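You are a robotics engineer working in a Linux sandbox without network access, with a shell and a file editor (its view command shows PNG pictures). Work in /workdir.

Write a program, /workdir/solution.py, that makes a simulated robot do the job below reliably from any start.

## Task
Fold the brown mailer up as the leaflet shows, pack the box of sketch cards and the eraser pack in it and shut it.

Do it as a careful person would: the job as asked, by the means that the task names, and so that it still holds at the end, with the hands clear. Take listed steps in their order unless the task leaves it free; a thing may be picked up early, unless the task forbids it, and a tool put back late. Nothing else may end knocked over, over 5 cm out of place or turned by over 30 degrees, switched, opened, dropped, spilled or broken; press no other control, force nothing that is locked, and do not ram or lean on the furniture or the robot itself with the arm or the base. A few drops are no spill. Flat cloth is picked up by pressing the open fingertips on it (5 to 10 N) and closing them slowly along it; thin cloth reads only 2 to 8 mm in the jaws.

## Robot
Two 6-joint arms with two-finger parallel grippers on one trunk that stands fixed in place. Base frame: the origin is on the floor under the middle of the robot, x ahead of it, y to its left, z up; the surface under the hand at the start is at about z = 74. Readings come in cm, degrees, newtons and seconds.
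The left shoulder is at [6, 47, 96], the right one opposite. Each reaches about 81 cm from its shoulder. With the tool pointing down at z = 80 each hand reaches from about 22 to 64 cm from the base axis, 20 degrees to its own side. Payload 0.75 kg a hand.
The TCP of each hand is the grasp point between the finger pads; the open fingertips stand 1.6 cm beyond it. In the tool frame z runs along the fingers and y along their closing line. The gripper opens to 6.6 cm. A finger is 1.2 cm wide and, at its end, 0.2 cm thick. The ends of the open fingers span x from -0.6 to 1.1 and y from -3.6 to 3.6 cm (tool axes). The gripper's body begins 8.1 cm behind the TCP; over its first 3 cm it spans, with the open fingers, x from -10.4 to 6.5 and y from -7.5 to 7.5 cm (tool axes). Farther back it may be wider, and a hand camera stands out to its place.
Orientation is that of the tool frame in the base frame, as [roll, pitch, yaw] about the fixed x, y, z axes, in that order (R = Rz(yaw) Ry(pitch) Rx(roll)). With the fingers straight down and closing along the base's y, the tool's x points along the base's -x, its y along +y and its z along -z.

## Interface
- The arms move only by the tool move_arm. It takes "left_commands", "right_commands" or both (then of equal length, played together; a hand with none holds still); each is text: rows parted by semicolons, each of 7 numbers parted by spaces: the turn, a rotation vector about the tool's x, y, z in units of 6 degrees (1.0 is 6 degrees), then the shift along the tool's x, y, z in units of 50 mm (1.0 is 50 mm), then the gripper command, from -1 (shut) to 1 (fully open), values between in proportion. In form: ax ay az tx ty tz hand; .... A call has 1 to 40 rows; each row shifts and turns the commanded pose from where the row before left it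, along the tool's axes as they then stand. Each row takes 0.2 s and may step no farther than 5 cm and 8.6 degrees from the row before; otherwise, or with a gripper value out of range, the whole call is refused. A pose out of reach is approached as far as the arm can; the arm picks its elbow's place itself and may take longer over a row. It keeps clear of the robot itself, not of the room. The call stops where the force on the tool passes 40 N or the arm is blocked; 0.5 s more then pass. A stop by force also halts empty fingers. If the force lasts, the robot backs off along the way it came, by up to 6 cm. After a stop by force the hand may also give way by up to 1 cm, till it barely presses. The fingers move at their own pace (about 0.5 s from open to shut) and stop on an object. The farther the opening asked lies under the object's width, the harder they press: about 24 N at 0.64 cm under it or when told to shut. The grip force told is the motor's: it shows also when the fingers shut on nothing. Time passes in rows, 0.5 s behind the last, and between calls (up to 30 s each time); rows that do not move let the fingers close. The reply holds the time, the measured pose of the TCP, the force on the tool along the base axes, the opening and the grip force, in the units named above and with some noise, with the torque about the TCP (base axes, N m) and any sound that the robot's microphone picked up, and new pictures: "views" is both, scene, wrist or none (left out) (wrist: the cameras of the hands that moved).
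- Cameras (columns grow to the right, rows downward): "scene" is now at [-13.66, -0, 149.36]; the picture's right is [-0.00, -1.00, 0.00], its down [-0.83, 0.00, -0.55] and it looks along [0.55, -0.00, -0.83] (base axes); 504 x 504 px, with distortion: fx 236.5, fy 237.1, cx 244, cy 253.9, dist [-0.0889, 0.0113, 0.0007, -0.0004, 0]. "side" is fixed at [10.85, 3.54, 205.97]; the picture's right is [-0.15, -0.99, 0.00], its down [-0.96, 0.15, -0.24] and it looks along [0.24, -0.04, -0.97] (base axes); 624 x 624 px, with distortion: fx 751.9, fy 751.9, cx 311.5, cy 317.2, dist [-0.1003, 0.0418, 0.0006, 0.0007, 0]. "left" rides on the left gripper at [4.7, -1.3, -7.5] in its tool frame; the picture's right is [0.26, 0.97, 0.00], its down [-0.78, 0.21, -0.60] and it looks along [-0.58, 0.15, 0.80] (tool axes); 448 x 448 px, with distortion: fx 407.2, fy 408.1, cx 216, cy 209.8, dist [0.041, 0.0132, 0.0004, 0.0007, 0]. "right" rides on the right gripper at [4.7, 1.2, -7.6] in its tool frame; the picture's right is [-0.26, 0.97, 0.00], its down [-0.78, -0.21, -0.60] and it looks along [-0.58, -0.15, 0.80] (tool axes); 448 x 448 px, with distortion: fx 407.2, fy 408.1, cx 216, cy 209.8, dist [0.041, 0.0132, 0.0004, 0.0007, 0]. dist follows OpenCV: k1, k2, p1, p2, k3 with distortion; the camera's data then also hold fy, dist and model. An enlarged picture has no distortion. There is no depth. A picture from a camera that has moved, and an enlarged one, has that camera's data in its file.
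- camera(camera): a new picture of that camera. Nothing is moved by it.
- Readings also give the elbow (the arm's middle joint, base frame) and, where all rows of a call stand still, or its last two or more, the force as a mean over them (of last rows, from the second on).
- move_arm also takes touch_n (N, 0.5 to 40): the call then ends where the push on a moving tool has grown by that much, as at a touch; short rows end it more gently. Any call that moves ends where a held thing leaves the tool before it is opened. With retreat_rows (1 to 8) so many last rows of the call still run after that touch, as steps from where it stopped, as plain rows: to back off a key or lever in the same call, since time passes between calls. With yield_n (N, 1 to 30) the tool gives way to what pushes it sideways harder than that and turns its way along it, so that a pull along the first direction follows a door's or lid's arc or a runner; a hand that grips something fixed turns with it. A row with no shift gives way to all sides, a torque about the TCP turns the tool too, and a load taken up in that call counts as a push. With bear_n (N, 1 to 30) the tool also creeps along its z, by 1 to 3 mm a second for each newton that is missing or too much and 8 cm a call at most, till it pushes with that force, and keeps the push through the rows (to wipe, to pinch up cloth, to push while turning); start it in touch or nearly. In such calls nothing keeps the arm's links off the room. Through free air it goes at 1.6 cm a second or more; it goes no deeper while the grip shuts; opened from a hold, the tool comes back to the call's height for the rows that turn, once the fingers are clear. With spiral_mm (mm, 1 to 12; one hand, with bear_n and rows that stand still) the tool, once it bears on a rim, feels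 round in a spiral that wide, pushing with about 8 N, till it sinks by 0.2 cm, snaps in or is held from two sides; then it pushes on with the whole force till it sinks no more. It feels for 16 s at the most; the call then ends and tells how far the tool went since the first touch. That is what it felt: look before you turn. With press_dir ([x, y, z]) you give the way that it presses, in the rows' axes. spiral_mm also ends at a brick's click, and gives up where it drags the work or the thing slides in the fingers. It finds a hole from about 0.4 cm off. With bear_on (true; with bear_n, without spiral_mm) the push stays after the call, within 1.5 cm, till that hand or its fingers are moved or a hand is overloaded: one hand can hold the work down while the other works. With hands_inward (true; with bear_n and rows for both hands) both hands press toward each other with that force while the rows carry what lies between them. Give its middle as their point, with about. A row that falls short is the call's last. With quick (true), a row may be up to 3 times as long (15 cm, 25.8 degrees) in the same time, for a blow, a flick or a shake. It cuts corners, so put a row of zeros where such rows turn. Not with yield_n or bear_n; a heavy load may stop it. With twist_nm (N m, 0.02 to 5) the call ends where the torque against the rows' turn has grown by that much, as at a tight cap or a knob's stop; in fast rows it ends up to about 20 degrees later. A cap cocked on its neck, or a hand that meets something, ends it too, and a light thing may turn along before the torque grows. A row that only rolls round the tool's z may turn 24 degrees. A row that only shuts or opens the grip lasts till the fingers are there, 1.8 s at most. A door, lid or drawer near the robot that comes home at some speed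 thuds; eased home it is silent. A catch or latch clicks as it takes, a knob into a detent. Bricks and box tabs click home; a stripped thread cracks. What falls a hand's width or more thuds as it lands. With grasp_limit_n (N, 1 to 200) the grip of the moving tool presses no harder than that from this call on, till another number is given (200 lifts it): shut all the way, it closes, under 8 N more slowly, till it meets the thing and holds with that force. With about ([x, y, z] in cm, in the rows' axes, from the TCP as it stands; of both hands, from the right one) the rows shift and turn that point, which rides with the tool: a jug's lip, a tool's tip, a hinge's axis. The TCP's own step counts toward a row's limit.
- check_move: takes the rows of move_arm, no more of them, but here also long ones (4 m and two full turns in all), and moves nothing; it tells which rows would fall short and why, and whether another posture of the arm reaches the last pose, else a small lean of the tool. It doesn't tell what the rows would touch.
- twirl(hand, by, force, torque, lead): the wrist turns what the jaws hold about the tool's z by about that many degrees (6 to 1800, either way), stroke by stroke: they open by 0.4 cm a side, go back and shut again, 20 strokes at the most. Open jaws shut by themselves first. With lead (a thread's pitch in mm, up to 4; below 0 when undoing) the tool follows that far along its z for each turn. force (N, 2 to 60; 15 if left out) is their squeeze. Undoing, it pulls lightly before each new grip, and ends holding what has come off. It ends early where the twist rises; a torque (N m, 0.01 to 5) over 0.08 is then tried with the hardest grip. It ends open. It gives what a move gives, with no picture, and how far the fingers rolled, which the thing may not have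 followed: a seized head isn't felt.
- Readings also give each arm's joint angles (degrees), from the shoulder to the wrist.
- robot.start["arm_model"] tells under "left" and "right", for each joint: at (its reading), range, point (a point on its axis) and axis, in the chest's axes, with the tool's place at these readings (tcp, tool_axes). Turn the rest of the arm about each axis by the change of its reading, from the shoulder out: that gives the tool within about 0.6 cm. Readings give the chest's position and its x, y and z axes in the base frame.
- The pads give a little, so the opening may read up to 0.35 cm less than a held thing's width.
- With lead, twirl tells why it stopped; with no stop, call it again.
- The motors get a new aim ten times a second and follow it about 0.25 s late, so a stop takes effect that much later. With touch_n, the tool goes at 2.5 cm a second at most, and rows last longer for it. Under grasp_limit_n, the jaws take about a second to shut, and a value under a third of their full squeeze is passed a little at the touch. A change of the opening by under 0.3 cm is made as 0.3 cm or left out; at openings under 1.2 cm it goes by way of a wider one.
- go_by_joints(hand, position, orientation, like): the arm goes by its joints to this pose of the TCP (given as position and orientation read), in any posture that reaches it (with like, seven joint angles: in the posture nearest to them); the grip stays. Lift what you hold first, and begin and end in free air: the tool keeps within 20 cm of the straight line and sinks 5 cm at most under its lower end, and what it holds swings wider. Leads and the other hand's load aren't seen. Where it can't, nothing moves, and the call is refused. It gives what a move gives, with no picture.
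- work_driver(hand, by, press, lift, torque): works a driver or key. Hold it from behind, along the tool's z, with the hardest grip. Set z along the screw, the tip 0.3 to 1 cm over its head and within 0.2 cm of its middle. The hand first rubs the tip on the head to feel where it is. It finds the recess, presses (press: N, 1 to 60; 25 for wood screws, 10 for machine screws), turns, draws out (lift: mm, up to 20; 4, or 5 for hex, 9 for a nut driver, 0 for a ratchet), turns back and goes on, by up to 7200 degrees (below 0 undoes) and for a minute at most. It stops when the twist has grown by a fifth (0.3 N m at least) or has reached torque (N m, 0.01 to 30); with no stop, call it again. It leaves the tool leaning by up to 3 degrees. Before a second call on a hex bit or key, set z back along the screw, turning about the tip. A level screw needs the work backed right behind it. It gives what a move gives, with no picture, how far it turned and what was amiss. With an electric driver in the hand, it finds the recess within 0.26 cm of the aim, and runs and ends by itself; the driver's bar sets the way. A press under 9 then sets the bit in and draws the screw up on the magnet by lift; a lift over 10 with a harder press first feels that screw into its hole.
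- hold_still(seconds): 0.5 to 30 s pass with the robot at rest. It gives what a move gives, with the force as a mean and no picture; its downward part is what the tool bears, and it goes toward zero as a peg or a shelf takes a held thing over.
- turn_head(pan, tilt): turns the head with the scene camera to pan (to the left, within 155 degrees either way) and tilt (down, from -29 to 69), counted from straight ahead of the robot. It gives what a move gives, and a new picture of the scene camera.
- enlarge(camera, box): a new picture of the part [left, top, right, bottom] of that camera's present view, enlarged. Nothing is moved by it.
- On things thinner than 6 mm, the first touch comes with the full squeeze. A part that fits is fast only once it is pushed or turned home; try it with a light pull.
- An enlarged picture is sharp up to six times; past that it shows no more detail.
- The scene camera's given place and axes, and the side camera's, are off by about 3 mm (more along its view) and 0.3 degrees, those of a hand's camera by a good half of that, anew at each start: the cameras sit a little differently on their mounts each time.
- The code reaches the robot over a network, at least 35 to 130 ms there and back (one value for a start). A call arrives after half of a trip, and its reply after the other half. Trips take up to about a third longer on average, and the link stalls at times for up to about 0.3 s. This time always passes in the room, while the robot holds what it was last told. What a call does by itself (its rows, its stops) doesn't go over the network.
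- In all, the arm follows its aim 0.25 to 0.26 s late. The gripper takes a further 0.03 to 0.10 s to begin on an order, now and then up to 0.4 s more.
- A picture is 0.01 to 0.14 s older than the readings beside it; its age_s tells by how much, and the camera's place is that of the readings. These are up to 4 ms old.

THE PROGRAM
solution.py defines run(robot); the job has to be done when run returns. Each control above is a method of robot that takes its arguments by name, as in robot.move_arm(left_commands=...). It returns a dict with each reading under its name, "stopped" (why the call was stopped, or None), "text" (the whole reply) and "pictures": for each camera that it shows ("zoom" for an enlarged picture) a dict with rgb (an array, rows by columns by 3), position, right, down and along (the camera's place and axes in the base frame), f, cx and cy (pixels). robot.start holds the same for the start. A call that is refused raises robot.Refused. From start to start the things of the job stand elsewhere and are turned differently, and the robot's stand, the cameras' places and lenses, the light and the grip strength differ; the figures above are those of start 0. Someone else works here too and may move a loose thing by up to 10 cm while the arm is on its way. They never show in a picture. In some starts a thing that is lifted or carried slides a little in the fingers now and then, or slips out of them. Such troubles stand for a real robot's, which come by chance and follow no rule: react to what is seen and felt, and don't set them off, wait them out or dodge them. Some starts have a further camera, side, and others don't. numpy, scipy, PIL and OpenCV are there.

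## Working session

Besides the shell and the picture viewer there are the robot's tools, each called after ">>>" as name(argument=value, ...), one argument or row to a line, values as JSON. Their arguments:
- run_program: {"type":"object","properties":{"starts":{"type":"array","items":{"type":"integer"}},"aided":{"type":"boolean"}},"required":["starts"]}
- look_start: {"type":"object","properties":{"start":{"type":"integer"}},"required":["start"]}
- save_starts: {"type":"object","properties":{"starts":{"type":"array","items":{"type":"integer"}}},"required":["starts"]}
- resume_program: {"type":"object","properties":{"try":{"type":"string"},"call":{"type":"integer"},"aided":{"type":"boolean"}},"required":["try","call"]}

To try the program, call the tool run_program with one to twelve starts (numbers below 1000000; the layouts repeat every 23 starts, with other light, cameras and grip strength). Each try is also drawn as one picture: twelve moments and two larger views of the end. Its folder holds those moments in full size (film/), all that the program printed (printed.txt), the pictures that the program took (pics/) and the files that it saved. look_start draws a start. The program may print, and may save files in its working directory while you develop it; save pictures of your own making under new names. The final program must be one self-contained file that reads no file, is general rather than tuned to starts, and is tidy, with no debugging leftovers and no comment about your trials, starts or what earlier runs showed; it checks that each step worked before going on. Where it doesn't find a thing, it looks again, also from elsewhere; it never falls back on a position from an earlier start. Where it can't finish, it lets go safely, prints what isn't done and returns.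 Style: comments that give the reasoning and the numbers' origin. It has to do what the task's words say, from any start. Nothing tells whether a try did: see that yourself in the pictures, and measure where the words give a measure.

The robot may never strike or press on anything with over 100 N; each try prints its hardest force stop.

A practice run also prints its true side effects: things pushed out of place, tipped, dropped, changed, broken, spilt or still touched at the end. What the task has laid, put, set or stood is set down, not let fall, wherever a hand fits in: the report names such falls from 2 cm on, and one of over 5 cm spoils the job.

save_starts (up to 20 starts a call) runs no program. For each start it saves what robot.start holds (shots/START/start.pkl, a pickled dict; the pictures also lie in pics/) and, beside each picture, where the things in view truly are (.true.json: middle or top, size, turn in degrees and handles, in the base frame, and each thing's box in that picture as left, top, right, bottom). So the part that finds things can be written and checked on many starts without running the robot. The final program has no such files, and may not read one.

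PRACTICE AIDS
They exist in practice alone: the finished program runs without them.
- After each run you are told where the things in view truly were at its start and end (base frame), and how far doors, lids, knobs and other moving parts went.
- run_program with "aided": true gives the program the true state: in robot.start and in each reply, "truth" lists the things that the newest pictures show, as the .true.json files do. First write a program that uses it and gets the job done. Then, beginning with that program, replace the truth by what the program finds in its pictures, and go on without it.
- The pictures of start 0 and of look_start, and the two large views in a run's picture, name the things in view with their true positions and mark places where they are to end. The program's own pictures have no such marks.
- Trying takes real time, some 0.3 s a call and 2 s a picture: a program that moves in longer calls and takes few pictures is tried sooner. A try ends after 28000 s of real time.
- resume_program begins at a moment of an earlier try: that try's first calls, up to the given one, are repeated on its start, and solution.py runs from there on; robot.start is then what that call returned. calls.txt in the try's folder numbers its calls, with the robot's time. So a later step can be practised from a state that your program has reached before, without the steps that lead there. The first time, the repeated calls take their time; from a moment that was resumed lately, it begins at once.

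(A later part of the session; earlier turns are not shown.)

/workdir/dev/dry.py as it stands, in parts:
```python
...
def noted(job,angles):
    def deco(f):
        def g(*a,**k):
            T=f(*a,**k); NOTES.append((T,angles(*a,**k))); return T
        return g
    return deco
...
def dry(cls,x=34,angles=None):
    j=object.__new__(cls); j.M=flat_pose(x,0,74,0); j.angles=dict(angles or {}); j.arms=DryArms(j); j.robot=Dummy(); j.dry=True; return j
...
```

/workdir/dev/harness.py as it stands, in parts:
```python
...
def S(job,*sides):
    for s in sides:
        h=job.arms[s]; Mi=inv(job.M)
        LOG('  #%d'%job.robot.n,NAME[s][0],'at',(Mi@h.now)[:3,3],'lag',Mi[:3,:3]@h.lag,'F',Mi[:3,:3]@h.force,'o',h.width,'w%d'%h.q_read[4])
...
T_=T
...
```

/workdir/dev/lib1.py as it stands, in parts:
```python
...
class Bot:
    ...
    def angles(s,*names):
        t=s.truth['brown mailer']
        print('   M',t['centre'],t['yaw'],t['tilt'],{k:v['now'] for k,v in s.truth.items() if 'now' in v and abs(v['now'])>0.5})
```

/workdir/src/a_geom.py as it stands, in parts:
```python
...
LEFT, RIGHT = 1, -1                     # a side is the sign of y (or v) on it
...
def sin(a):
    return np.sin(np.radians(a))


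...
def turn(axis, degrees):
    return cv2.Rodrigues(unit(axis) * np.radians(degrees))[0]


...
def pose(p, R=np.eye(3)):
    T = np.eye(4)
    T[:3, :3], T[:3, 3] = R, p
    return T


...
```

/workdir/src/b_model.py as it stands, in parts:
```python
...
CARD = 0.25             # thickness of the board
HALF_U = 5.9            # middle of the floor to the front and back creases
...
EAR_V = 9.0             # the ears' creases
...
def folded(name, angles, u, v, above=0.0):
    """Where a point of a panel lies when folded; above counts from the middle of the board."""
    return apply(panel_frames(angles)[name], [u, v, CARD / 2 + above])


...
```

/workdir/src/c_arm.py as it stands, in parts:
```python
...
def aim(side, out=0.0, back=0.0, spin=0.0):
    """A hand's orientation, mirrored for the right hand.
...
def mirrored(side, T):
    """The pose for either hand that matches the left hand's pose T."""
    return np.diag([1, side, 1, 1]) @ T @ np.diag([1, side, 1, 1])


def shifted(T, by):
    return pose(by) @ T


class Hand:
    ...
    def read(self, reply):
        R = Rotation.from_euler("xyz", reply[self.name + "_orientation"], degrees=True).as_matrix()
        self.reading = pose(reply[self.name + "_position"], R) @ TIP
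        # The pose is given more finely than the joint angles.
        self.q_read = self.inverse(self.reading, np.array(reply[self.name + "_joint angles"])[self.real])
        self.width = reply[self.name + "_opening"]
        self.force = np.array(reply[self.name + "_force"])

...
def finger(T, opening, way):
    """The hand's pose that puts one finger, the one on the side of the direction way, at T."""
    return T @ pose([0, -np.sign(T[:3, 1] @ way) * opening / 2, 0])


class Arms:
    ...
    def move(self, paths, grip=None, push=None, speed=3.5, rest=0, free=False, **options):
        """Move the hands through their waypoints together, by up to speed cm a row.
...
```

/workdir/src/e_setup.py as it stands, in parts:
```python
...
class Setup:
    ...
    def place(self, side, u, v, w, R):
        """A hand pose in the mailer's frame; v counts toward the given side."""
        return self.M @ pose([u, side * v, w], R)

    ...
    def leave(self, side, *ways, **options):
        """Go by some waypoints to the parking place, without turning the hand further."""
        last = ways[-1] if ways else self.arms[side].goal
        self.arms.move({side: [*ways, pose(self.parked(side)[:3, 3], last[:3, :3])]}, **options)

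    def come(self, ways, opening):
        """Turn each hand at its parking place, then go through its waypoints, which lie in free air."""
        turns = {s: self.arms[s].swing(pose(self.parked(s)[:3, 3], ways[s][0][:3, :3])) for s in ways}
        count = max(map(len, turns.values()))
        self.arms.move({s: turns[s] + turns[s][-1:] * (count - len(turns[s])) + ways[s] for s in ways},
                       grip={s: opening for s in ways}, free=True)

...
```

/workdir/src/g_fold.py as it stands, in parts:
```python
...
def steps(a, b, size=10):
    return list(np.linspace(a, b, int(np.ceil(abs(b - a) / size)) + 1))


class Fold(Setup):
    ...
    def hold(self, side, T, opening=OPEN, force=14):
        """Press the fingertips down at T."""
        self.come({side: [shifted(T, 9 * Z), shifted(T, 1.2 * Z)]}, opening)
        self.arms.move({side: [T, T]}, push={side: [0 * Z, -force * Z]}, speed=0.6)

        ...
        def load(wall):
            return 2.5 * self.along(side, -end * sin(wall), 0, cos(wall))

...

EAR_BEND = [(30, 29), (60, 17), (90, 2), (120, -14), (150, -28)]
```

```bash
cd /workdir && cat dev/dry.py dev/fake.py dev/mont.py && ls runs && ls start0/pics && ls runs/027_start2
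```

```text
#!/usr/bin/env python3
"""dry.py <<EOF ... script using j ... EOF : runs the program's motions with ideal arms and reports tight places."""
import sys; sys.path.insert(0,'/workdir/dev'); import fake,numpy as np,cv2,traceback,pickle
G=fake.source(); globals().update({k:v for k,v in G.items() if k[0]!='_'})
NOTES=[]; SHOTS=[]
def noted(job,angles):
    def deco(f):
        def g(*a,**k):
            T=f(*a,**k); NOTES.append((T,angles(*a,**k))); return T
        return g
    return deco
G['noted']=noted
for n in ('S','T_','T','LOG','sync'): G[n]=lambda *a,**k:None
def hand_cloud(T,o,k=3): return np.vstack([apply(P,fake.PARTS[a]['S'][::k]) for a,P in fake.part_poses(T,o).items()])
def card_gaps(M,ang,T,o):
    F=panel_frames(ang); PP=fake.part_poses(T,o); out={}; c=apply(T,[0,0,-11])
    tips=[apply(T,[0,sg*o/2,0]) for sg in (1,-1)]
    for n in F:
        W=apply(M@F[n],fake.panel_samples(G,n)); W=W[np.linalg.norm(W-c,axis=1)<15]
        if not len(W): continue
        for a,P in PP.items():
            V=W[np.linalg.norm(W-tips[a=='f-'],axis=1)>1.7] if a[0]=='f' else W
            if len(V):
                d=fake.sd(a,P,V).min()-.125
                if d<(.1 if a[0]=='f' else 1.0): out[short(n)+'/'+(a[0] if a[0]=='f' else a)]=min(d,out.get(short(n)+'/'+a[0],9))
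    return out
class DryArms(Arms):
    def __init__(s,job):
        s.job=job; s.hands=fake.hands(G); s.quiet=False
        for k,h in s.hands.items():
            A=job.parked(k); h.q_goal=h.q_read=h.inverse(A,h.at); h.opening=h.width=OPEN; h.sag=np.zeros(6)
            def row(goal,opening,push,h=h):
                s.rows.setdefault(h.side,[]).append((goal,opening)); h.push=push; return ''
            h.row=row
        s.rows={}; s.robot=s
    def move_arm(s,**k):
        rows,s.rows=s.rows,{}; n=len(next(iter(rows.values()))); bad={}
        def low(key,v,i):
            if v<bad.get(key,(99,))[0]: bad[key]=(v,i)
        for i in range(n):
            for k,r in rows.items():
                h=s[k]; T,o=r[i]; q=h.inverse(T,h.q_goal); t=NAME[k][0]+':'
                if np.abs(q-h.q_goal).max()>22: low(t+'jump',-np.abs(q-h.q_goal).max(),i)
                h.q_goal=h.q_read=q; h.opening=h.width=o
                reach=norm(T[:3,3]-21.55*T[:3,2]-[6,k*47,96]); m=np.minimum(q-h.limits[:,0],h.limits[:,1]-q)
                if reach>57.5: low(t+'reach',58.5-reach,i)
                if m.min()<10: low(t+'limit%d'%(m.argmin()+1),m.min(),i)
                if q[4]<15: low(t+'pitch',q[4],i)
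            if s.quiet or (i%2 and i<n-1): continue
            ang=dict(s.job.angles)
            for k,r in rows.items():
                if NOTES:
                    d=[norm(N[:3,3]-r[i][0][:3,3])+norm(N[:3,:3]-r[i][0][:3,:3]) for N,_ in NOTES]
                    if min(d)<1: ang.update(NOTES[int(np.argmin(d))][1])
            for k,h in s.hands.items():
                T,o=h.goal,h.opening; t=NAME[k][0]+':'
                if k in rows or ang!=s.job.angles:
                    for key,v in card_gaps(s.job.M,ang,T,o).items(): low(t+key,v,i)
                if k in rows:
                    d,a,w=fake.hand_room(T,o)
                    if d<(1.5 if w=='plate' else .8): low(t+w+'/'+a,d,i)
            hh=fake.hand_hand(s[1].goal,s[1].opening,s[-1].goal,s[-1].opening)
            if hh[0]<2.5: low('HH/%s/%s'%hh[1:],hh[0],i)
            s.last=ang
        if bad:
            fr=[f for f in traceback.extract_stack() if f.name not in('move','move_arm','<module>')]
            print('%s:%s [%d]'%(fr[-1].name if fr else '',(fr[-1].lineno if fr else 0),n),' '.join('%s=%.1f@%d'%(k,*v) for k,v in bad.items()))
        return {'stopped':None}
    def take(s,reply,moved): pass
class Dummy:
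    def __getattr__(s,n): return lambda **k:{}
def dry(cls,x=34,angles=None):
    j=object.__new__(cls); j.M=flat_pose(x,0,74,0); j.angles=dict(angles or {}); j.arms=DryArms(j); j.robot=Dummy(); j.dry=True; return j
def snap(j,ang=None): SHOTS.append((j.M,{**j.angles,**(ang or {})},[(h.goal,h.opening) for h in j.arms.hands.values()]))
exec(sys.stdin.read())
if SHOTS: cv2.imwrite('/workdir/pics/m.png',np.vstack([fake.draw(G,M,a,h,size=300) for M,a,h in SHOTS])[...,::-1])
"""Offline stand-in: ideal kinematics, joint limits, clearances, drawings."""
import sys,glob,pickle,numpy as np,cv2
from scipy.spatial import ConvexHull, cKDTree
def _box(x,y,z): return np.array([[a,b,c] for a in x for b in y for c in z],float)
def _finger(sg):
    P=[]
    for z,x0,x1,y0,y1 in ((0,-.6,.6,0,.2),(-5.3,-2.25,1.95,.42,2.4),(-6.6,-2.85,2.6,.55,2.6),(-9,-2.1,1.9,.55,2.6)):
        P+=list(_box((x0,x1),(sg*y0,sg*y1),(z,)))
    return np.array(P)
def _hull(P):
    h=ConvexHull(P); S=[]
    for s in h.simplices:
        a,b,c=P[s]; n=int(max(np.linalg.norm(a-b),np.linalg.norm(a-c),np.linalg.norm(b-c))/.7)+1
        S+=[a+(b-a)*i/n+(c-a)*k/n for i in range(n+1) for k in range(n+1-i)]
    S=np.array(S); S=S[np.unique(np.round(S/.35).astype(int),axis=0,return_index=True)[1]]
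    return dict(P=P,eq=h.equations,S=np.vstack([S,P]),tri=h.simplices)
PARTS={'f+':_hull(_finger(1)),'f-':_hull(_finger(-1)),'rail':_hull(np.vstack([_box((-1.9,1.9),(-7.5,7.5),(-8.9,-11.7)),_box((-3.9,2.9),(-2.2,2.2),(-10.2,-12))])),
 'd405':_hull(np.array([[x,y,z] for z,x in ((-11.2,-10.5),(-13.7,-11.7),(-15.6,-7.3),(-15,-3.8),(-13,-3.8),(-12.6,-6.5)) for y in (-2.2,2.2)])),
 'cam':_hull(np.array([[x,y,z] for z,x in ((-8.6,5.4),(-9.8,6.4),(-11,4.7),(-9.8,3.8)) for y in (-2.4,2.4)])),
 'wrist':_hull(np.array([[3.8*np.cos(a),3.8*np.sin(a),z] for a in np.arange(8)*np.pi/4 for z in (-12,-24)]))}
def part_poses(T,o):
    out={}
    for n in PARTS:
        D=np.eye(4); D[1,3]={'f+':o/2,'f-':-o/2}.get(n,0); out[n]=T@D
    return out
def _ap(T,P): return P@T[:3,:3].T+T[:3,3]
def sd(n,T,W):
    Q=(W-T[:3,3])@T[:3,:3]; e=PARTS[n]['eq']; return (Q@e[:,:3].T+e[:,3]).max(1)
def hand_hand(Ta,oa,Tb,ob):
    A,B=part_poses(Ta,oa),part_poses(Tb,ob); best=(99,)
    for a in A:
        W=_ap(A[a],PARTS[a]['S'][::2])
        for b in B:
            if np.linalg.norm(W.mean(0)-_ap(B[b],PARTS[b]['P']).mean(0))>20: continue
            d=sd(b,B[b],W).min()
            if d<best[0]: best=(round(float(d),1),a,b)
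    return best
def hand_room(T,o):
    best=(99,); fb=99
    for a,P in part_poses(T,o).items():
        W=_ap(P,PARTS[a]['S'])
        pl=np.maximum(W[:,0]-18.3,W[:,2]-82.2).min()
        if pl<best[0]: best=(round(float(pl),1),a,'plate')
        t=W[:,2].min()-74
        if a[0]!='f' and t<best[0]: best=(round(float(t),1),a,'table')
    return best
_PS={}
def panel_samples(G,name):
    if name not in _PS:
        o=G['PANELS'][name].outline; lo,hi=o.min(0),o.max(0)
        P=[(u,v) for u in np.arange(lo[0],hi[0],.4) for v in np.arange(lo[1],hi[1],.4) if cv2.pointPolygonTest(o.astype(np.float32),(float(u),float(v)),False)>=0]
        for a,b in zip(o,np.roll(o,-1,0)):
            n=int(np.linalg.norm(a-b)/.2)+1; P+=[a+(b-a)*i/n for i in range(n)]
        _PS[name]=np.c_[np.array(P),np.full(len(P),.125)]
    return _PS[name]
def hand_card(G,M,ang,T,o,lim=.6):
    F=G['panel_frames'](ang); out=[]
    PP=part_poses(T,o)
    for n in F:
        W=_ap(M@F[n],panel_samples(G,n))
        for a,P in PP.items():
            d=sd(a,P,W).min()-.125
            if d<lim: out.append((n,a,round(float(d),2)))
    return out
def draw(G,M,ang,hands,views=((0,0),(90,0),(0,89),(35,35)),size=380,half=20,centre=(2,0,7),label=''):
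    """views: (azimuth, elevation); azimuth 0 looks from the robot, 90 from the left"""
    F=G['panel_frames'](ang); polys=[]; Mi=np.linalg.inv(M)
    for n,p in G['PANELS'].items():
        polys.append((_ap(F[n],np.c_[p.outline,np.full(len(p.outline),.125)]),(215,170,110),1))
    for k,(T,o) in enumerate(hands):
        for a,P in part_poses(Mi@T,o).items():
            W=_ap(P,PARTS[a]['P'])
            for t in PARTS[a]['tri']: polys.append((W[t],(110,130,220) if k==0 else (220,110,120),0))
    ims=[]
    for az,el in views:
        az,el=np.radians([az,el]); fw=np.array([np.cos(az)*np.cos(el),-np.sin(az)*np.cos(el),-np.sin(el)]); r=np.array([-np.sin(az),-np.cos(az),0]); dn=np.cross(fw,r)
        im=np.full((size,size,3),245,np.uint8); zb=np.full((size,size),1e9); s=size/2/half; yy,xx=np.mgrid[:size,:size]; edges=[]
        for P,c,e in polys:
            Q=np.c_[(P-centre)@r*s+size/2,(P-centre)@dn*s+size/2,(P-centre)@fw]
            nrm=np.sum(np.cross(Q,np.roll(Q,-1,0)),0); n3=np.sum(np.cross(P,np.roll(P,-1,0)),0); n3/=np.linalg.norm(n3)+1e-9
            if e: edges.append(Q)
            if abs(nrm[2])<1e-3: continue
            m=np.zeros((size,size),np.uint8); cv2.fillPoly(m,[np.round(Q[:,:2]).astype(np.int32)],1); iy,ix=np.nonzero(m)
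            z=np.clip(Q[0,2]-(nrm[0]*(ix-Q[0,0])+nrm[1]*(iy-Q[0,1]))/nrm[2],Q[:,2].min(),Q[:,2].max()); ok=z<zb[iy,ix]
            zb[iy[ok],ix[ok]]=z[ok]; im[iy[ok],ix[ok]]=np.array(c)*(.6+.4*abs(n3@[.3,.5,.81]))
        for Q in edges:
            for a,b in zip(Q,np.roll(Q,-1,0)):
                L=a+(b-a)*np.linspace(0,1,int(np.linalg.norm((a-b)[:2]))+2)[:,None]; ix,iy=np.round(L[:,:2]).astype(int).T
                ok=(ix>=0)&(iy>=0)&(ix<size)&(iy<size); ix,iy,z=ix[ok],iy[ok],L[ok,2]; vis=z<zb[iy,ix]+.4
                im[iy[vis],ix[vis]]=(60,30,0); h=~vis&(np.arange(len(ix))%4==0); im[iy[h],ix[h]]=(120,80,40)
        ims.append(im)
    im=np.hstack(ims); cv2.putText(im,label,(3,14),0,.45,(0,0,0),1); return im
def source():
    G={}
    exec(''.join(open(f).read() for f in sorted(glob.glob('/workdir/src/[a-y]_*.py')))+open('/workdir/dev/harness.py').read(),G); return G
def hands(G):
    st=pickle.load(open('/workdir/shots/2/start.pkl','rb')); return {s:G['Hand'](s,st) for s in (1,-1)}
def reach(G,h,T,via=None):
    """joint angles reached by a straight move from the parked pose"""
    A=via if via is not None else G['pose']([32,h.side*27,100],G['aim'](h.side,10,0,-60)); q=h.inverse(A,h.at)
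    for f in np.linspace(0,1,12): q=h.inverse(G['between'](A,T,f),q)
    w=T[:3,3]-21.55*T[:3,2]-[6,h.side*47,96]
    bad=(q<h.limits[:,0]+4).any() or (q>h.limits[:,1]-4).any() or np.linalg.norm(w)>59
    return ('BAD ' if bad else '')+'r=%.1f q=%s'%(np.linalg.norm(w),q.astype(int))
#!/usr/bin/env python3
"""mont.py run cols size name-patterns... -> pics/m.png"""
import sys,glob,os
from PIL import Image, ImageDraw, ImageEnhance
import numpy as np
run=sys.argv[1]
if run=='last': run=sorted(glob.glob('/workdir/runs/*'))[-1]
elif not os.path.isdir(run): run=sorted(glob.glob('/workdir/runs/'+run+'*'))[-1]
cols=int(sys.argv[2]); size=int(sys.argv[3])
fs=[]
for p in sys.argv[4:]:
    fs+=sorted(glob.glob(f'{run}/pics/{p}*.png'))+sorted(glob.glob(f'{run}/{p}*.png'))+sorted(glob.glob(f'{run}/{p}*.jpg'))
gam=float(os.environ.get('GAM',0.75))
n=len(fs); rows=(n+cols-1)//cols
o=Image.new('RGB',(cols*size,rows*size))
for k,f in enumerate(fs):
    im=Image.open(f).convert('RGB'); s=size/max(im.size); im=im.resize((int(im.size[0]*s),int(im.size[1]*s)),Image.LANCZOS)
    im=Image.fromarray((255*(np.asarray(im)/255.)**gam).astype(np.uint8))
    ImageDraw.Draw(im).text((3,3),os.path.basename(f)[:-4],fill=(255,255,0))
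    o.paste(im,((k%cols)*size,(k//cols)*size))
o.save(os.environ.get('OUT','/workdir/pics/m.png')); print(run,n,o.size)
002_start0
003_start0
004_start0
005_start2
006_start2
006_start8
007_start2
008_start2
009_start2
010_start2
011_start2
012_start2
013_start2
014_start2
015_start2
016_start2
017_start2
018_start2
019_start2
020_start2
021_start2
022_start2
023_start2
024_start2
025_start2
026_start2
027_start2
028_start2
029_start0
029_start1
029_start4
029_start8
000_left.json
000_left.png
000_right.json
000_right.png
000_scene.json
000_scene.png
000_side.json
000_side.png
calls.txt
film
film.png
log.txt
pics
printed.txt
solution.py
state_b1.pkl
state_f1.pkl
```

View /workdir/start0/pics/000_scene.png

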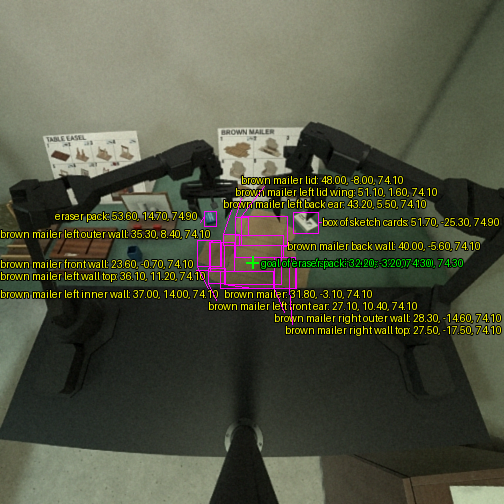

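```bash
cd /workdir && cat runs/027_start2/log.txt; ls runs/027_start2/pics; ls pics; tail -40 runs/027_start2/solution.py
```

```text
  #43 l at [ 8.9  10.87  2.21] lag [-0.19 -0.47  0.44] F [-5.15  3.43 -2.1 ] o 0.53 w61
T#44 pinched [35.0, 0.2, 74.1] -1.0 tilt 0 BEl=38 back=13
  #45 l at [ 7.96 11.1   2.95] lag [-0.36 -0.59  0.51] F [ 8.32 -1.49 -7.9 ] o 0.57 w48
T#46 up [35.0, 0.2, 74.1] -1.0 tilt 0 BEl=29 back=38
  #47 l at [ 5.85 11.66  3.24] lag [-0.03 -0.44  0.38] F [ 5.91 -0.62 -5.3 ] o 0.21 w43
T#48 up [34.9, 0.3, 74.1] 0.0 tilt 0 BEl=3 back=88
  #50 l at [ 5.82 11.74  3.22] lag [-0.01 -0.08  0.02] F [ 0.93 -1.99  6.4 ] o 0.21 w43
T#51 alone [34.9, 0.4, 74.2] 0.0 tilt 0 BEl=2 back=89
  #53 l at [ 3.9  11.61  2.64] lag [-0.44 -0.24 -0.23] F [0.49 1.01 7.9 ] o 0.51 w38
T#54 peak [34.8, 0.4, 74.3] -1.0 tilt 1 BEr=-20 BEl=-20 FEl=1 Oul=1 back=145 front=1
  #55 l at [ 5.92 11.7   3.29] lag [-0.05 -0.04 -0.05] F [-4.21  0.64  2.6 ] o 3.36 w43
T#56 back [32.6, 1.0, 74.2] -8.0 tilt 0 BEr=-8 BEl=3 FEl=1 back=85 front=1
T#58 after raise [32.6, 1.0, 74.2] -8.0 tilt 0 BEr=-8 BEl=3 FEl=1 back=85? front=1?
T#67 dragged [40.6, -0.1, 74.2] -1.0 tilt 0 BEr=-8? BEl=3? FEl=1 back=85? front=1?
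saved b1 call 67 t 160.2
  #71 l at [-8.13 12.34  0.42] lag [ 0.13  0.02 -0.06] F [-2.91  5.95  2.  ] o 4.26 w32
  #72 l at [-8.09 11.55  2.44] lag [ 0.09 -0.12  0.22] F [-4.56  8.62  3.2 ] o 4.26 w66
T#73 pried [40.6, 0.0, 74.2] -1.0 tilt 0 BEr=-8 BEl=3 FEl=33 back=82
T#77 after pry [40.6, 0.0, 74.2] -1.0 tilt 0 BEr=-8? BEl=3 FEl=11 back=82?
  #81 l at [-8.48 10.8   2.37] lag [-0.23 -0.4   0.27] F [ 0.26 -3.5  -5.7 ] o 0.62 w33
T#82 pinched [40.6, -0.1, 74.2] -1.0 tilt 0 BEr=-8 BEl=3 FEl=39 back=82 front=15
  #83 l at [-7.58 11.06  2.94] lag [-0.01 -0.54  0.52] F [-5.37  4.   -3.2 ] o 0.76 w35
T#84 up [40.6, -0.1, 74.2] -1.0 tilt 0 BEr=-8 BEl=3 FEl=31 back=82 front=36
  #85 l at [-6.08 11.38  3.12] lag [ 0.26 -0.21  0.28] F [-8.29  4.65  0.9 ] o 0.76 w44
T#86 up [40.7, -0.1, 74.1] -1.0 tilt 0 BEr=-8 BEl=3 FEl=14 back=82 front=74
  #88 l at [-6.14 11.42  3.05] lag [ 0.32 -0.03  0.06] F [-2.76  3.15  7.1 ] o 0.67 w45
T#89 alone [40.7, -0.1, 74.2] -1.0 tilt 0 BEr=-8? BEl=3 FEl=12 back=82 front=74
  #91 l at [-3.83 11.22  2.35] lag [ 0.3  -0.09 -0.1 ] F [-6.78  4.28  9.3 ] o 0.76 w64
T#92 peak [41.1, -0.3, 74.2] 0.0 tilt 0 BEr=-8? BEl=3 FEr=-8 FEl=-12 back=82 front=140
  #93 l at [-5.82 11.38  3.21] lag [-0.06  0.   -0.1 ] F [ 3.72 -1.13 -4.  ] o 3.52 w44
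T#94 back [41.9, -0.2, 74.1] -1.0 tilt 0 BEr=-8? BEl=3 FEr=-1 FEl=1 Oul=1 back=81 front=83
T#96 after front [41.9, -0.2, 74.1] -1.0 tilt 0 BEr=-8? BEl=3? FEr=-1 FEl=1 Oul=1 back=81? front=83?
saved f1 call 96 t 241.6
060_zoom.json
060_zoom.png
065_zoom.json
065_zoom.png
067_zoom.json
067_zoom.png
070_zoom.json
070_zoom.png
073_zoom.json
073_zoom.png
078_zoom.json
078_zoom.png
080_zoom.json
080_zoom.png
083_zoom.json
083_zoom.png
094_zoom.json
094_zoom.png
102_zoom.json
102_zoom.png
107_zoom.json
107_zoom.png
113_zoom.json
113_zoom.png
115_zoom.json
115_zoom.png
118_zoom.json
118_zoom.png
121_zoom.json
121_zoom.png
125_zoom.json
125_zoom.png
127_zoom.json
127_zoom.png
129_zoom.json
129_zoom.png
leaf.png
m.png
m2.png
scenes.png
            x=object.__new__(globals()[o['__cls__']]); x.__dict__=from_plain(o['d']); return x
        return {k:from_plain(v) for k,v in o.items()}
    if isinstance(o,(list,tuple)): return type(o)(from_plain(v) for v in o)
    return o
def load(robot,cls,run,name):
    d,n,truth=pickle.load(open(glob.glob('/workdir/runs/%s*/state_%s.pkl'%(run,name))[0],'rb'))
    job=object.__new__(cls); job.__dict__=from_plain(d); job.robot=job.arms.robot=Tap(robot,n)
    for k,v in truth.items(): job.robot.truth.setdefault(k,v); job.robot.fresh.setdefault(k,0)
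    return job
def fresh(robot,cls):
    job=cls(Tap(robot)); job.side_pic=robot.start['pictures'].get('side'); return job
T_=T
def noted(job,angles): return lambda f:f
def Q(job,s,label=''):
    h=job.arms[s]; LOG('  q',label,h.q_read.astype(int),'err',h.q_goal-h.q_read,'way',h.way.round(0).astype(int),'lag',h.lag,'F',h.force)
def truth_pose(job):
    R=job.robot; A=[];B=[]; F=panel_frames(true_angles(job))
    for k,t in R.truth.items():
        if 'pivot' in t and R.fresh[k]==R.n and k in PANELS and (PANELS[k].parent=='floor' or k[0] in('rim','inner') and abs(R.truth.get(('outer',k[1]),{}).get('now',99))<5):
            A.append(apply(F[PANELS[k].parent],PANELS[k].hinge)[:2]); B.append(t['pivot'][:2])
    t=R.truth['brown mailer']; A=np.array(A+[[0,0]]); B=np.array(B+[t['centre'][:2]])
    f=lambda x:np.r_[(A@turn(Z,x[2])[:2,:2].T+x[:2]-B).ravel()/.04,(x[2]-t['yaw']-90)/.3]
    return least_squares(f,[*t['centre'][:2],t['yaw']+90],loss='soft_l1').x
def sync(job,label='',off=(-.67,0,-.45)):
    T(job,label); x=truth_pose(job)+off; job.M=flat_pose(x[0],x[1],74,x[2]); job.angles=true_angles(job)
def run(robot):
    j=load(robot,Fold,'023','pried')
    j.raise_wall(LEFT,'back',158)
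    sync(j,'after raise')
    j.drag(flat_pose(40,0,74,0),{s:(-1,13) for s in SIDES})
    sync(j,'dragged')
    save(j,'b1')
    j.hold(RIGHT,j.place(RIGHT,-8.3,6,CARD,aim(RIGHT,25,0,-90)),3.0)
    j.pry(LEFT,-8,9,14.42,36)
    j.unhold(RIGHT)
    sync(j,'after pry')
    j.hold(RIGHT,j.place(RIGHT,-1,1,CARD,aim(RIGHT,0,-17,180)),OPEN,14)
    j.raise_wall(LEFT,'front',158)
    sync(j,'after front')
    save(j,'f1')
```

View /workdir/pics/leaf.png

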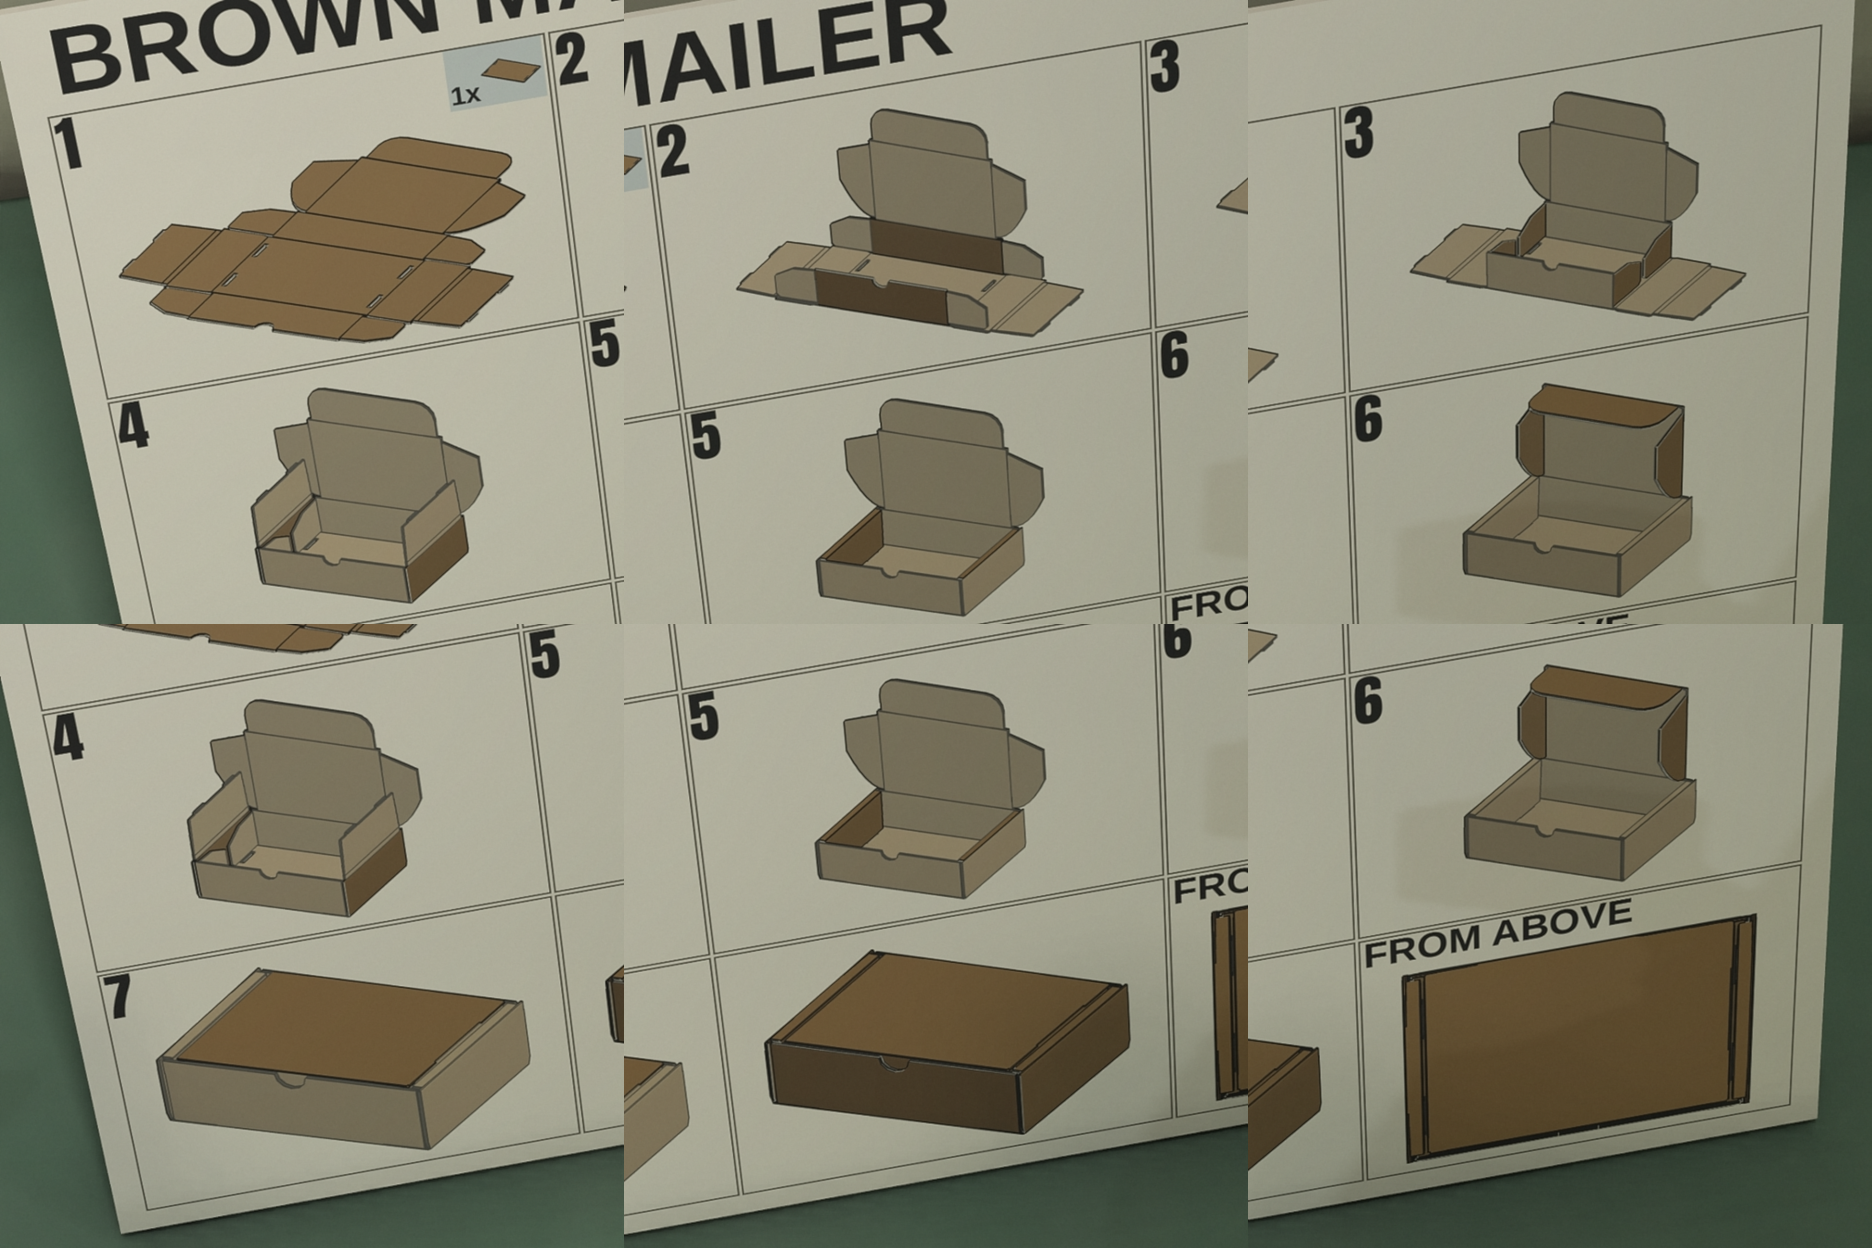

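View /workdir/runs/027_start2/pics/129_zoom.png

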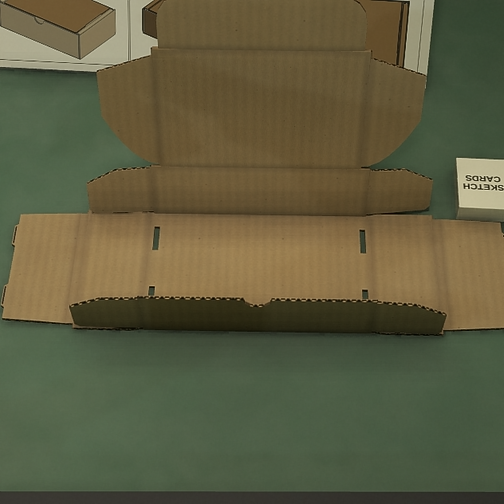

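```bash
cd /workdir && python3 - <<'EOF'
s=open('src/g_fold.py').read()
s=s.replace('''

EAR_BEND =''','''
    def fold_ear(self, side, name, lean=58, swivel=0):
        """Sweep an ear round with one finger and pinch it flat against its wall."""
        end, ear, wall = (1 if name == "back" else -1), (name + " ear", LEFT), self.angles[name]
        R = turn(Y, end * (90 - wall)) @ turn(Z, swivel) @ aim(LEFT, lean, 0, -90)

        def gap(bend):
            return 3.0 * sin(max(bend, 90)) + 0.9

        @noted(self, lambda bend: {(ear[0], side): max(bend, 0)})
        def at(bend):
            tip = folded(ear, {name: wall, ear: bend}, end * (HALF_U + 2.7), EAR_V + 3.0, -CARD)
            return self.M @ mirrored(side, finger(pose(tip, R), gap(bend), -end * X))

        first = min(self.angles.get((ear[0], side), 0), 60) - 40
        self.come({side: [shifted(at(first) @ pose(-6 * Z), 5 * Z), at(first) @ pose(-5 * Z)]}, gap(0))
        bends = steps(first, 150, 15)
        self.arms.move({side: [at(b) for b in bends]}, grip={side: [gap(b) for b in bends]}, speed=0.8)
        S(self, side); T_(self, 'swept')
        self.arms.move({}, grip={side: 0}, rest=3)
        S(self, side); T_(self, 'flat')
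        bends = steps(150, 75, 15)
        self.arms.move({side: [at(b) for b in bends]}, grip={side: [gap(b) for b in bends]}, speed=0.8)
        self.leave(side, at(75) @ pose(-9 * Z))
        self.angles[ear[0], side] = 92


EAR_BEND =''')
open('src/g_fold.py','w').write(s)
EOF
dev/dry.py <<'EOF'
for x in (36,40):
  for name in ('back','front'):
    print('--',x,name)
    j=dry(Fold,x,{'front':83,'back':81})
    j.hold(RIGHT,j.place(RIGHT,0,5,CARD,aim(RIGHT,10,-15,180)))
    j.fold_ear(LEFT,name)
EOF
```

```text
-- 36 back
fold_ear:768 [20] l:BEl/f=-0.5@8 l:Wgl/rail=0.4@19 l:Wgl/d405=0.6@19
fold_ear:770 [4] l:back/f=-0.5@0 l:lid/f=-0.4@0 l:BEl/f=-0.5@0 l:Wgl/f=-0.4@0 l:Wgl/rail=0.4@0 l:Wgl/d405=0.6@0
fold_ear:773 [6] l:Wgl/rail=0.4@0 l:Wgl/d405=0.6@0
-- 36 front
come:557 [21] l:limit6=-6.4@19 l:plate/rail=-0.7@20
fold_ear:768 [20] l:limit6=-7.2@5 l:plate/rail=-0.8@0 l:FEl/f=-0.5@8
fold_ear:770 [4] l:limit6=4.0@0 l:front/f=-0.5@0 l:FEl/f=-0.5@0
fold_ear:773 [6] l:limit6=1.8@5
leave:551 [9] l:limit6=2.4@0
-- 40 back
fold_ear:768 [20] l:BEl/f=-0.5@8 l:Wgl/rail=0.4@19 l:Wgl/d405=0.6@19
fold_ear:770 [4] l:back/f=-0.5@0 l:lid/f=-0.4@0 l:BEl/f=-0.5@0 l:Wgl/f=-0.4@0 l:Wgl/rail=0.4@0 l:Wgl/d405=0.6@0
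fold_ear:773 [6] l:Wgl/rail=0.4@0 l:Wgl/d405=0.6@0
-- 40 front
come:557 [21] l:limit6=-0.2@19
fold_ear:768 [20] l:limit6=-1.5@6 l:FEl/f=-0.5@8
fold_ear:770 [4] l:front/f=-0.5@0 l:FEl/f=-0.5@0
fold_ear:773 [6] l:limit6=8.4@5
leave:551 [9] l:limit6=9.1@0
```

```bash
cd /workdir && dev/dry.py <<'EOF'
for x in (38,41):
  for name,lean,sw in (('back',62,0),('front',20,0),('front',35,0),('front',45,0)):
    print('--',x,name,lean)
    j=dry(Fold,x,{'front':83,'back':81})
    j.hold(RIGHT,j.place(RIGHT,0,5,CARD,aim(RIGHT,10,-15,180)))
    j.fold_ear(LEFT,name,lean,sw); print(j.arms[1].q_goal.astype(int),j.arms[-1].q_goal.astype(int))
EOF
```

```text
-- 38 back 62
fold_ear:768 [20] l:table/cam=0.7@6 l:BEl/f=-0.6@8 l:Wgl/rail=1.0@19 l:Wgl/d405=0.9@19
fold_ear:770 [4] l:back/f=-0.5@0 l:lid/f=-0.2@0 l:BEl/f=-0.5@0 l:Wgl/f=-0.4@0 l:Wgl/rail=1.0@0 l:Wgl/d405=0.9@0
fold_ear:773 [6] l:Wgl/rail=1.0@0 l:Wgl/d405=0.9@0
[   2   -6  129   65   77 -110] [  55   41   90  -13   32 -112]
-- 38 front 20
fold_ear:768 [20] l:plate/rail=1.0@6 l:FEl/f=-0.5@12
fold_ear:770 [4] l:front/f=-0.5@0 l:FEl/f=-0.6@0
fold_ear:773 [6] l:FEl/f=-0.5@5
[ 28 -15 118  15  62 -67] [  55   41   90  -13   32 -112]
-- 38 front 35
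fold_ear:768 [20] l:plate/rail=1.0@4 l:FEl/f=-0.5@10
fold_ear:770 [4] l:front/f=-0.5@0 l:FEl/f=-0.6@0
fold_ear:773 [6] l:FEl/f=-0.2@5
[ 18 -18 124  36  60 -88] [  55   41   90  -13   32 -112]
-- 38 front 45
fold_ear:768 [20] l:plate/rail=1.0@2 l:limit6=6.8@6 l:FEl/f=-0.5@10
fold_ear:770 [4] l:front/f=-0.5@0 l:FEl/f=-0.5@0
fold_ear:773 [6] l:FEl/f=0.1@5
[  11  -17  129   49   61 -103] [  55   41   90  -13   32 -112]
-- 41 back 62
fold_ear:768 [20] l:table/cam=0.7@6 l:BEl/f=-0.6@8 l:Wgl/rail=1.0@19 l:Wgl/d405=0.9@19
fold_ear:770 [4] l:back/f=-0.5@0 l:lid/f=-0.2@0 l:BEl/f=-0.5@0 l:Wgl/f=-0.4@0 l:Wgl/rail=1.0@0 l:Wgl/d405=0.9@0
fold_ear:773 [6] l:Wgl/rail=1.0@0 l:Wgl/d405=0.9@0
[   2   -6  129   65   77 -110] [  52   43   85  -10   34 -117]
-- 41 front 20
fold_ear:768 [20] l:FEl/f=-0.5@12
fold_ear:770 [4] l:front/f=-0.5@0 l:FEl/f=-0.6@0
fold_ear:773 [6] l:FEl/f=-0.5@5
[ 28 -15 118  15  62 -67] [  52   43   85  -10   34 -117]
-- 41 front 35
fold_ear:768 [20] l:FEl/f=-0.5@10
fold_ear:770 [4] l:front/f=-0.5@0 l:FEl/f=-0.6@0
fold_ear:773 [6] l:FEl/f=-0.2@5
[ 18 -18 124  36  60 -88] [  52   43   85  -10   34 -117]
-- 41 front 45
fold_ear:768 [20] l:FEl/f=-0.5@10
fold_ear:770 [4] l:front/f=-0.5@0 l:FEl/f=-0.5@0
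fold_ear:773 [6] l:FEl/f=0.1@5
[  11  -17  129   49   61 -103] [  52   43   85  -10   34 -117]
```

```bash
cd /workdir && python3 - <<'EOF'
import pickle,json,glob
d,n,truth=pickle.load(open('runs/027_start2/state_f1.pkl','rb'))
for k,v in truth.items():
    if isinstance(k,str) and k not in('front','back','lid','tuck'): print(k,v)
for i in range(12):
    t=json.load(open(glob.glob('shots/%d/pics/*scene.true.json'%i)[0]))
    t=t if isinstance(t,list) else t.get('things',t)
    print(i,[(x['name'][:6],x['centre'][:2],x.get('yaw')) for x in t if x['name'] in('brown mailer','eraser pack','box of sketch cards')])
EOF
```

```text
brown mailer {'name': 'brown mailer', 'centre': [41.9, -0.2, 74.1], 'size': [18.6, 11.8, 0.3], 'yaw': -91.0, 'tilt': 0, 'foot_top_z': [74.0, 74.3]}
box of sketch cards {'name': 'box of sketch cards', 'centre': [49.9, -21.8, 74.9], 'size': [9.2, 5.6, 1.8], 'yaw': 87.0, 'tilt': 0, 'foot_top_z': [74.0, 75.8]}
inside {'name': 'brown mailer inside', 'top': [42.3, -0.2, 74.3], 'size': [14.2, 9.1], 'yaw': -91.0}
eraser pack {'name': 'eraser pack', 'centre': [49.8, 29.0, 74.9], 'size': [5.6, 4.0, 1.8], 'yaw': 160.0, 'tilt': 0, 'foot_top_z': [74.0, 75.8]}
board clip {'name': 'board clip', 'centre': [45.8, 44.5, 77.9], 'size': [3.0, 1.3, 2.6], 'yaw': -90.0, 'tilt': 0, 'foot_top_z': [76.6, 79.2]}
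stump cup {'name': 'stump cup', 'centre': [34.0, 51.0, 77.0], 'size': [3.6, 3.6, 6.0], 'yaw': -80.0, 'tilt': 0, 'foot_top_z': [74.0, 80.0]}
drawing board {'name': 'drawing board', 'centre': [53.0, 48.5, 82.2], 'size': [19.0, 0.6, 15.5], 'yaw': -90.0, 'tilt': 0, 'foot_top_z': [74.5, 90.0]}
0 [('brown ', [31.8, -3.1], -107.0), ('box of', [51.7, -25.3], 31.0), ('eraser', [53.6, 14.7], -160.0)]
1 [('brown ', [39.2, -14.4], -89.0), ('box of', [54.5, -30.6], 164.0), ('eraser', [55.5, 4.5], -156.0)]
2 [('brown ', [36.1, 1.2], -97.0), ('box of', [46.7, -21.0], 114.0), ('eraser', [49.8, 29.0], 160.0)]
3 [('brown ', [33.2, -1.1], -122.0), ('box of', [35.2, -29.3], -79.0), ('eraser', [54.3, 23.3], -133.0)]
4 [('brown ', [35.9, -5.5], -121.0), ('box of', [50.4, -34.3], 160.0), ('eraser', [63.7, 12.1], 114.0)]
5 [('brown ', [37.5, 9.1], -109.0), ('box of', [52.5, -27.2], 132.0), ('eraser', [61.3, 29.7], 168.0)]
6 [('brown ', [33.8, -2.0], -107.0), ('box of', [48.8, -25.0], -50.0), ('eraser', [29.8, 25.6], 105.0)]
7 [('brown ', [32.3, 4.0], -87.0), ('box of', [35.5, -26.8], 113.0), ('eraser', [50.0, 33.9], 5.0)]
8 [('brown ', [34.0, 1.2], -102.0), ('box of', [45.2, -25.2], 77.0), ('eraser', [51.1, 20.3], -157.0)]
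9 [('brown ', [31.5, -7.1], -78.0), ('box of', [50.6, -29.5], 93.0), ('eraser', [54.0, 19.8], -167.0)]
10 [('brown ', [31.1, 2.7], -88.0), ('box of', [44.0, -31.3], -50.0), ('eraser', [53.5, 23.2], 83.0)]
11 [('brown ', [36.6, -5.9], -82.0), ('box of', [54.8, -19.6], 155.0), ('eraser', [55.1, 31.8], -24.0)]
```

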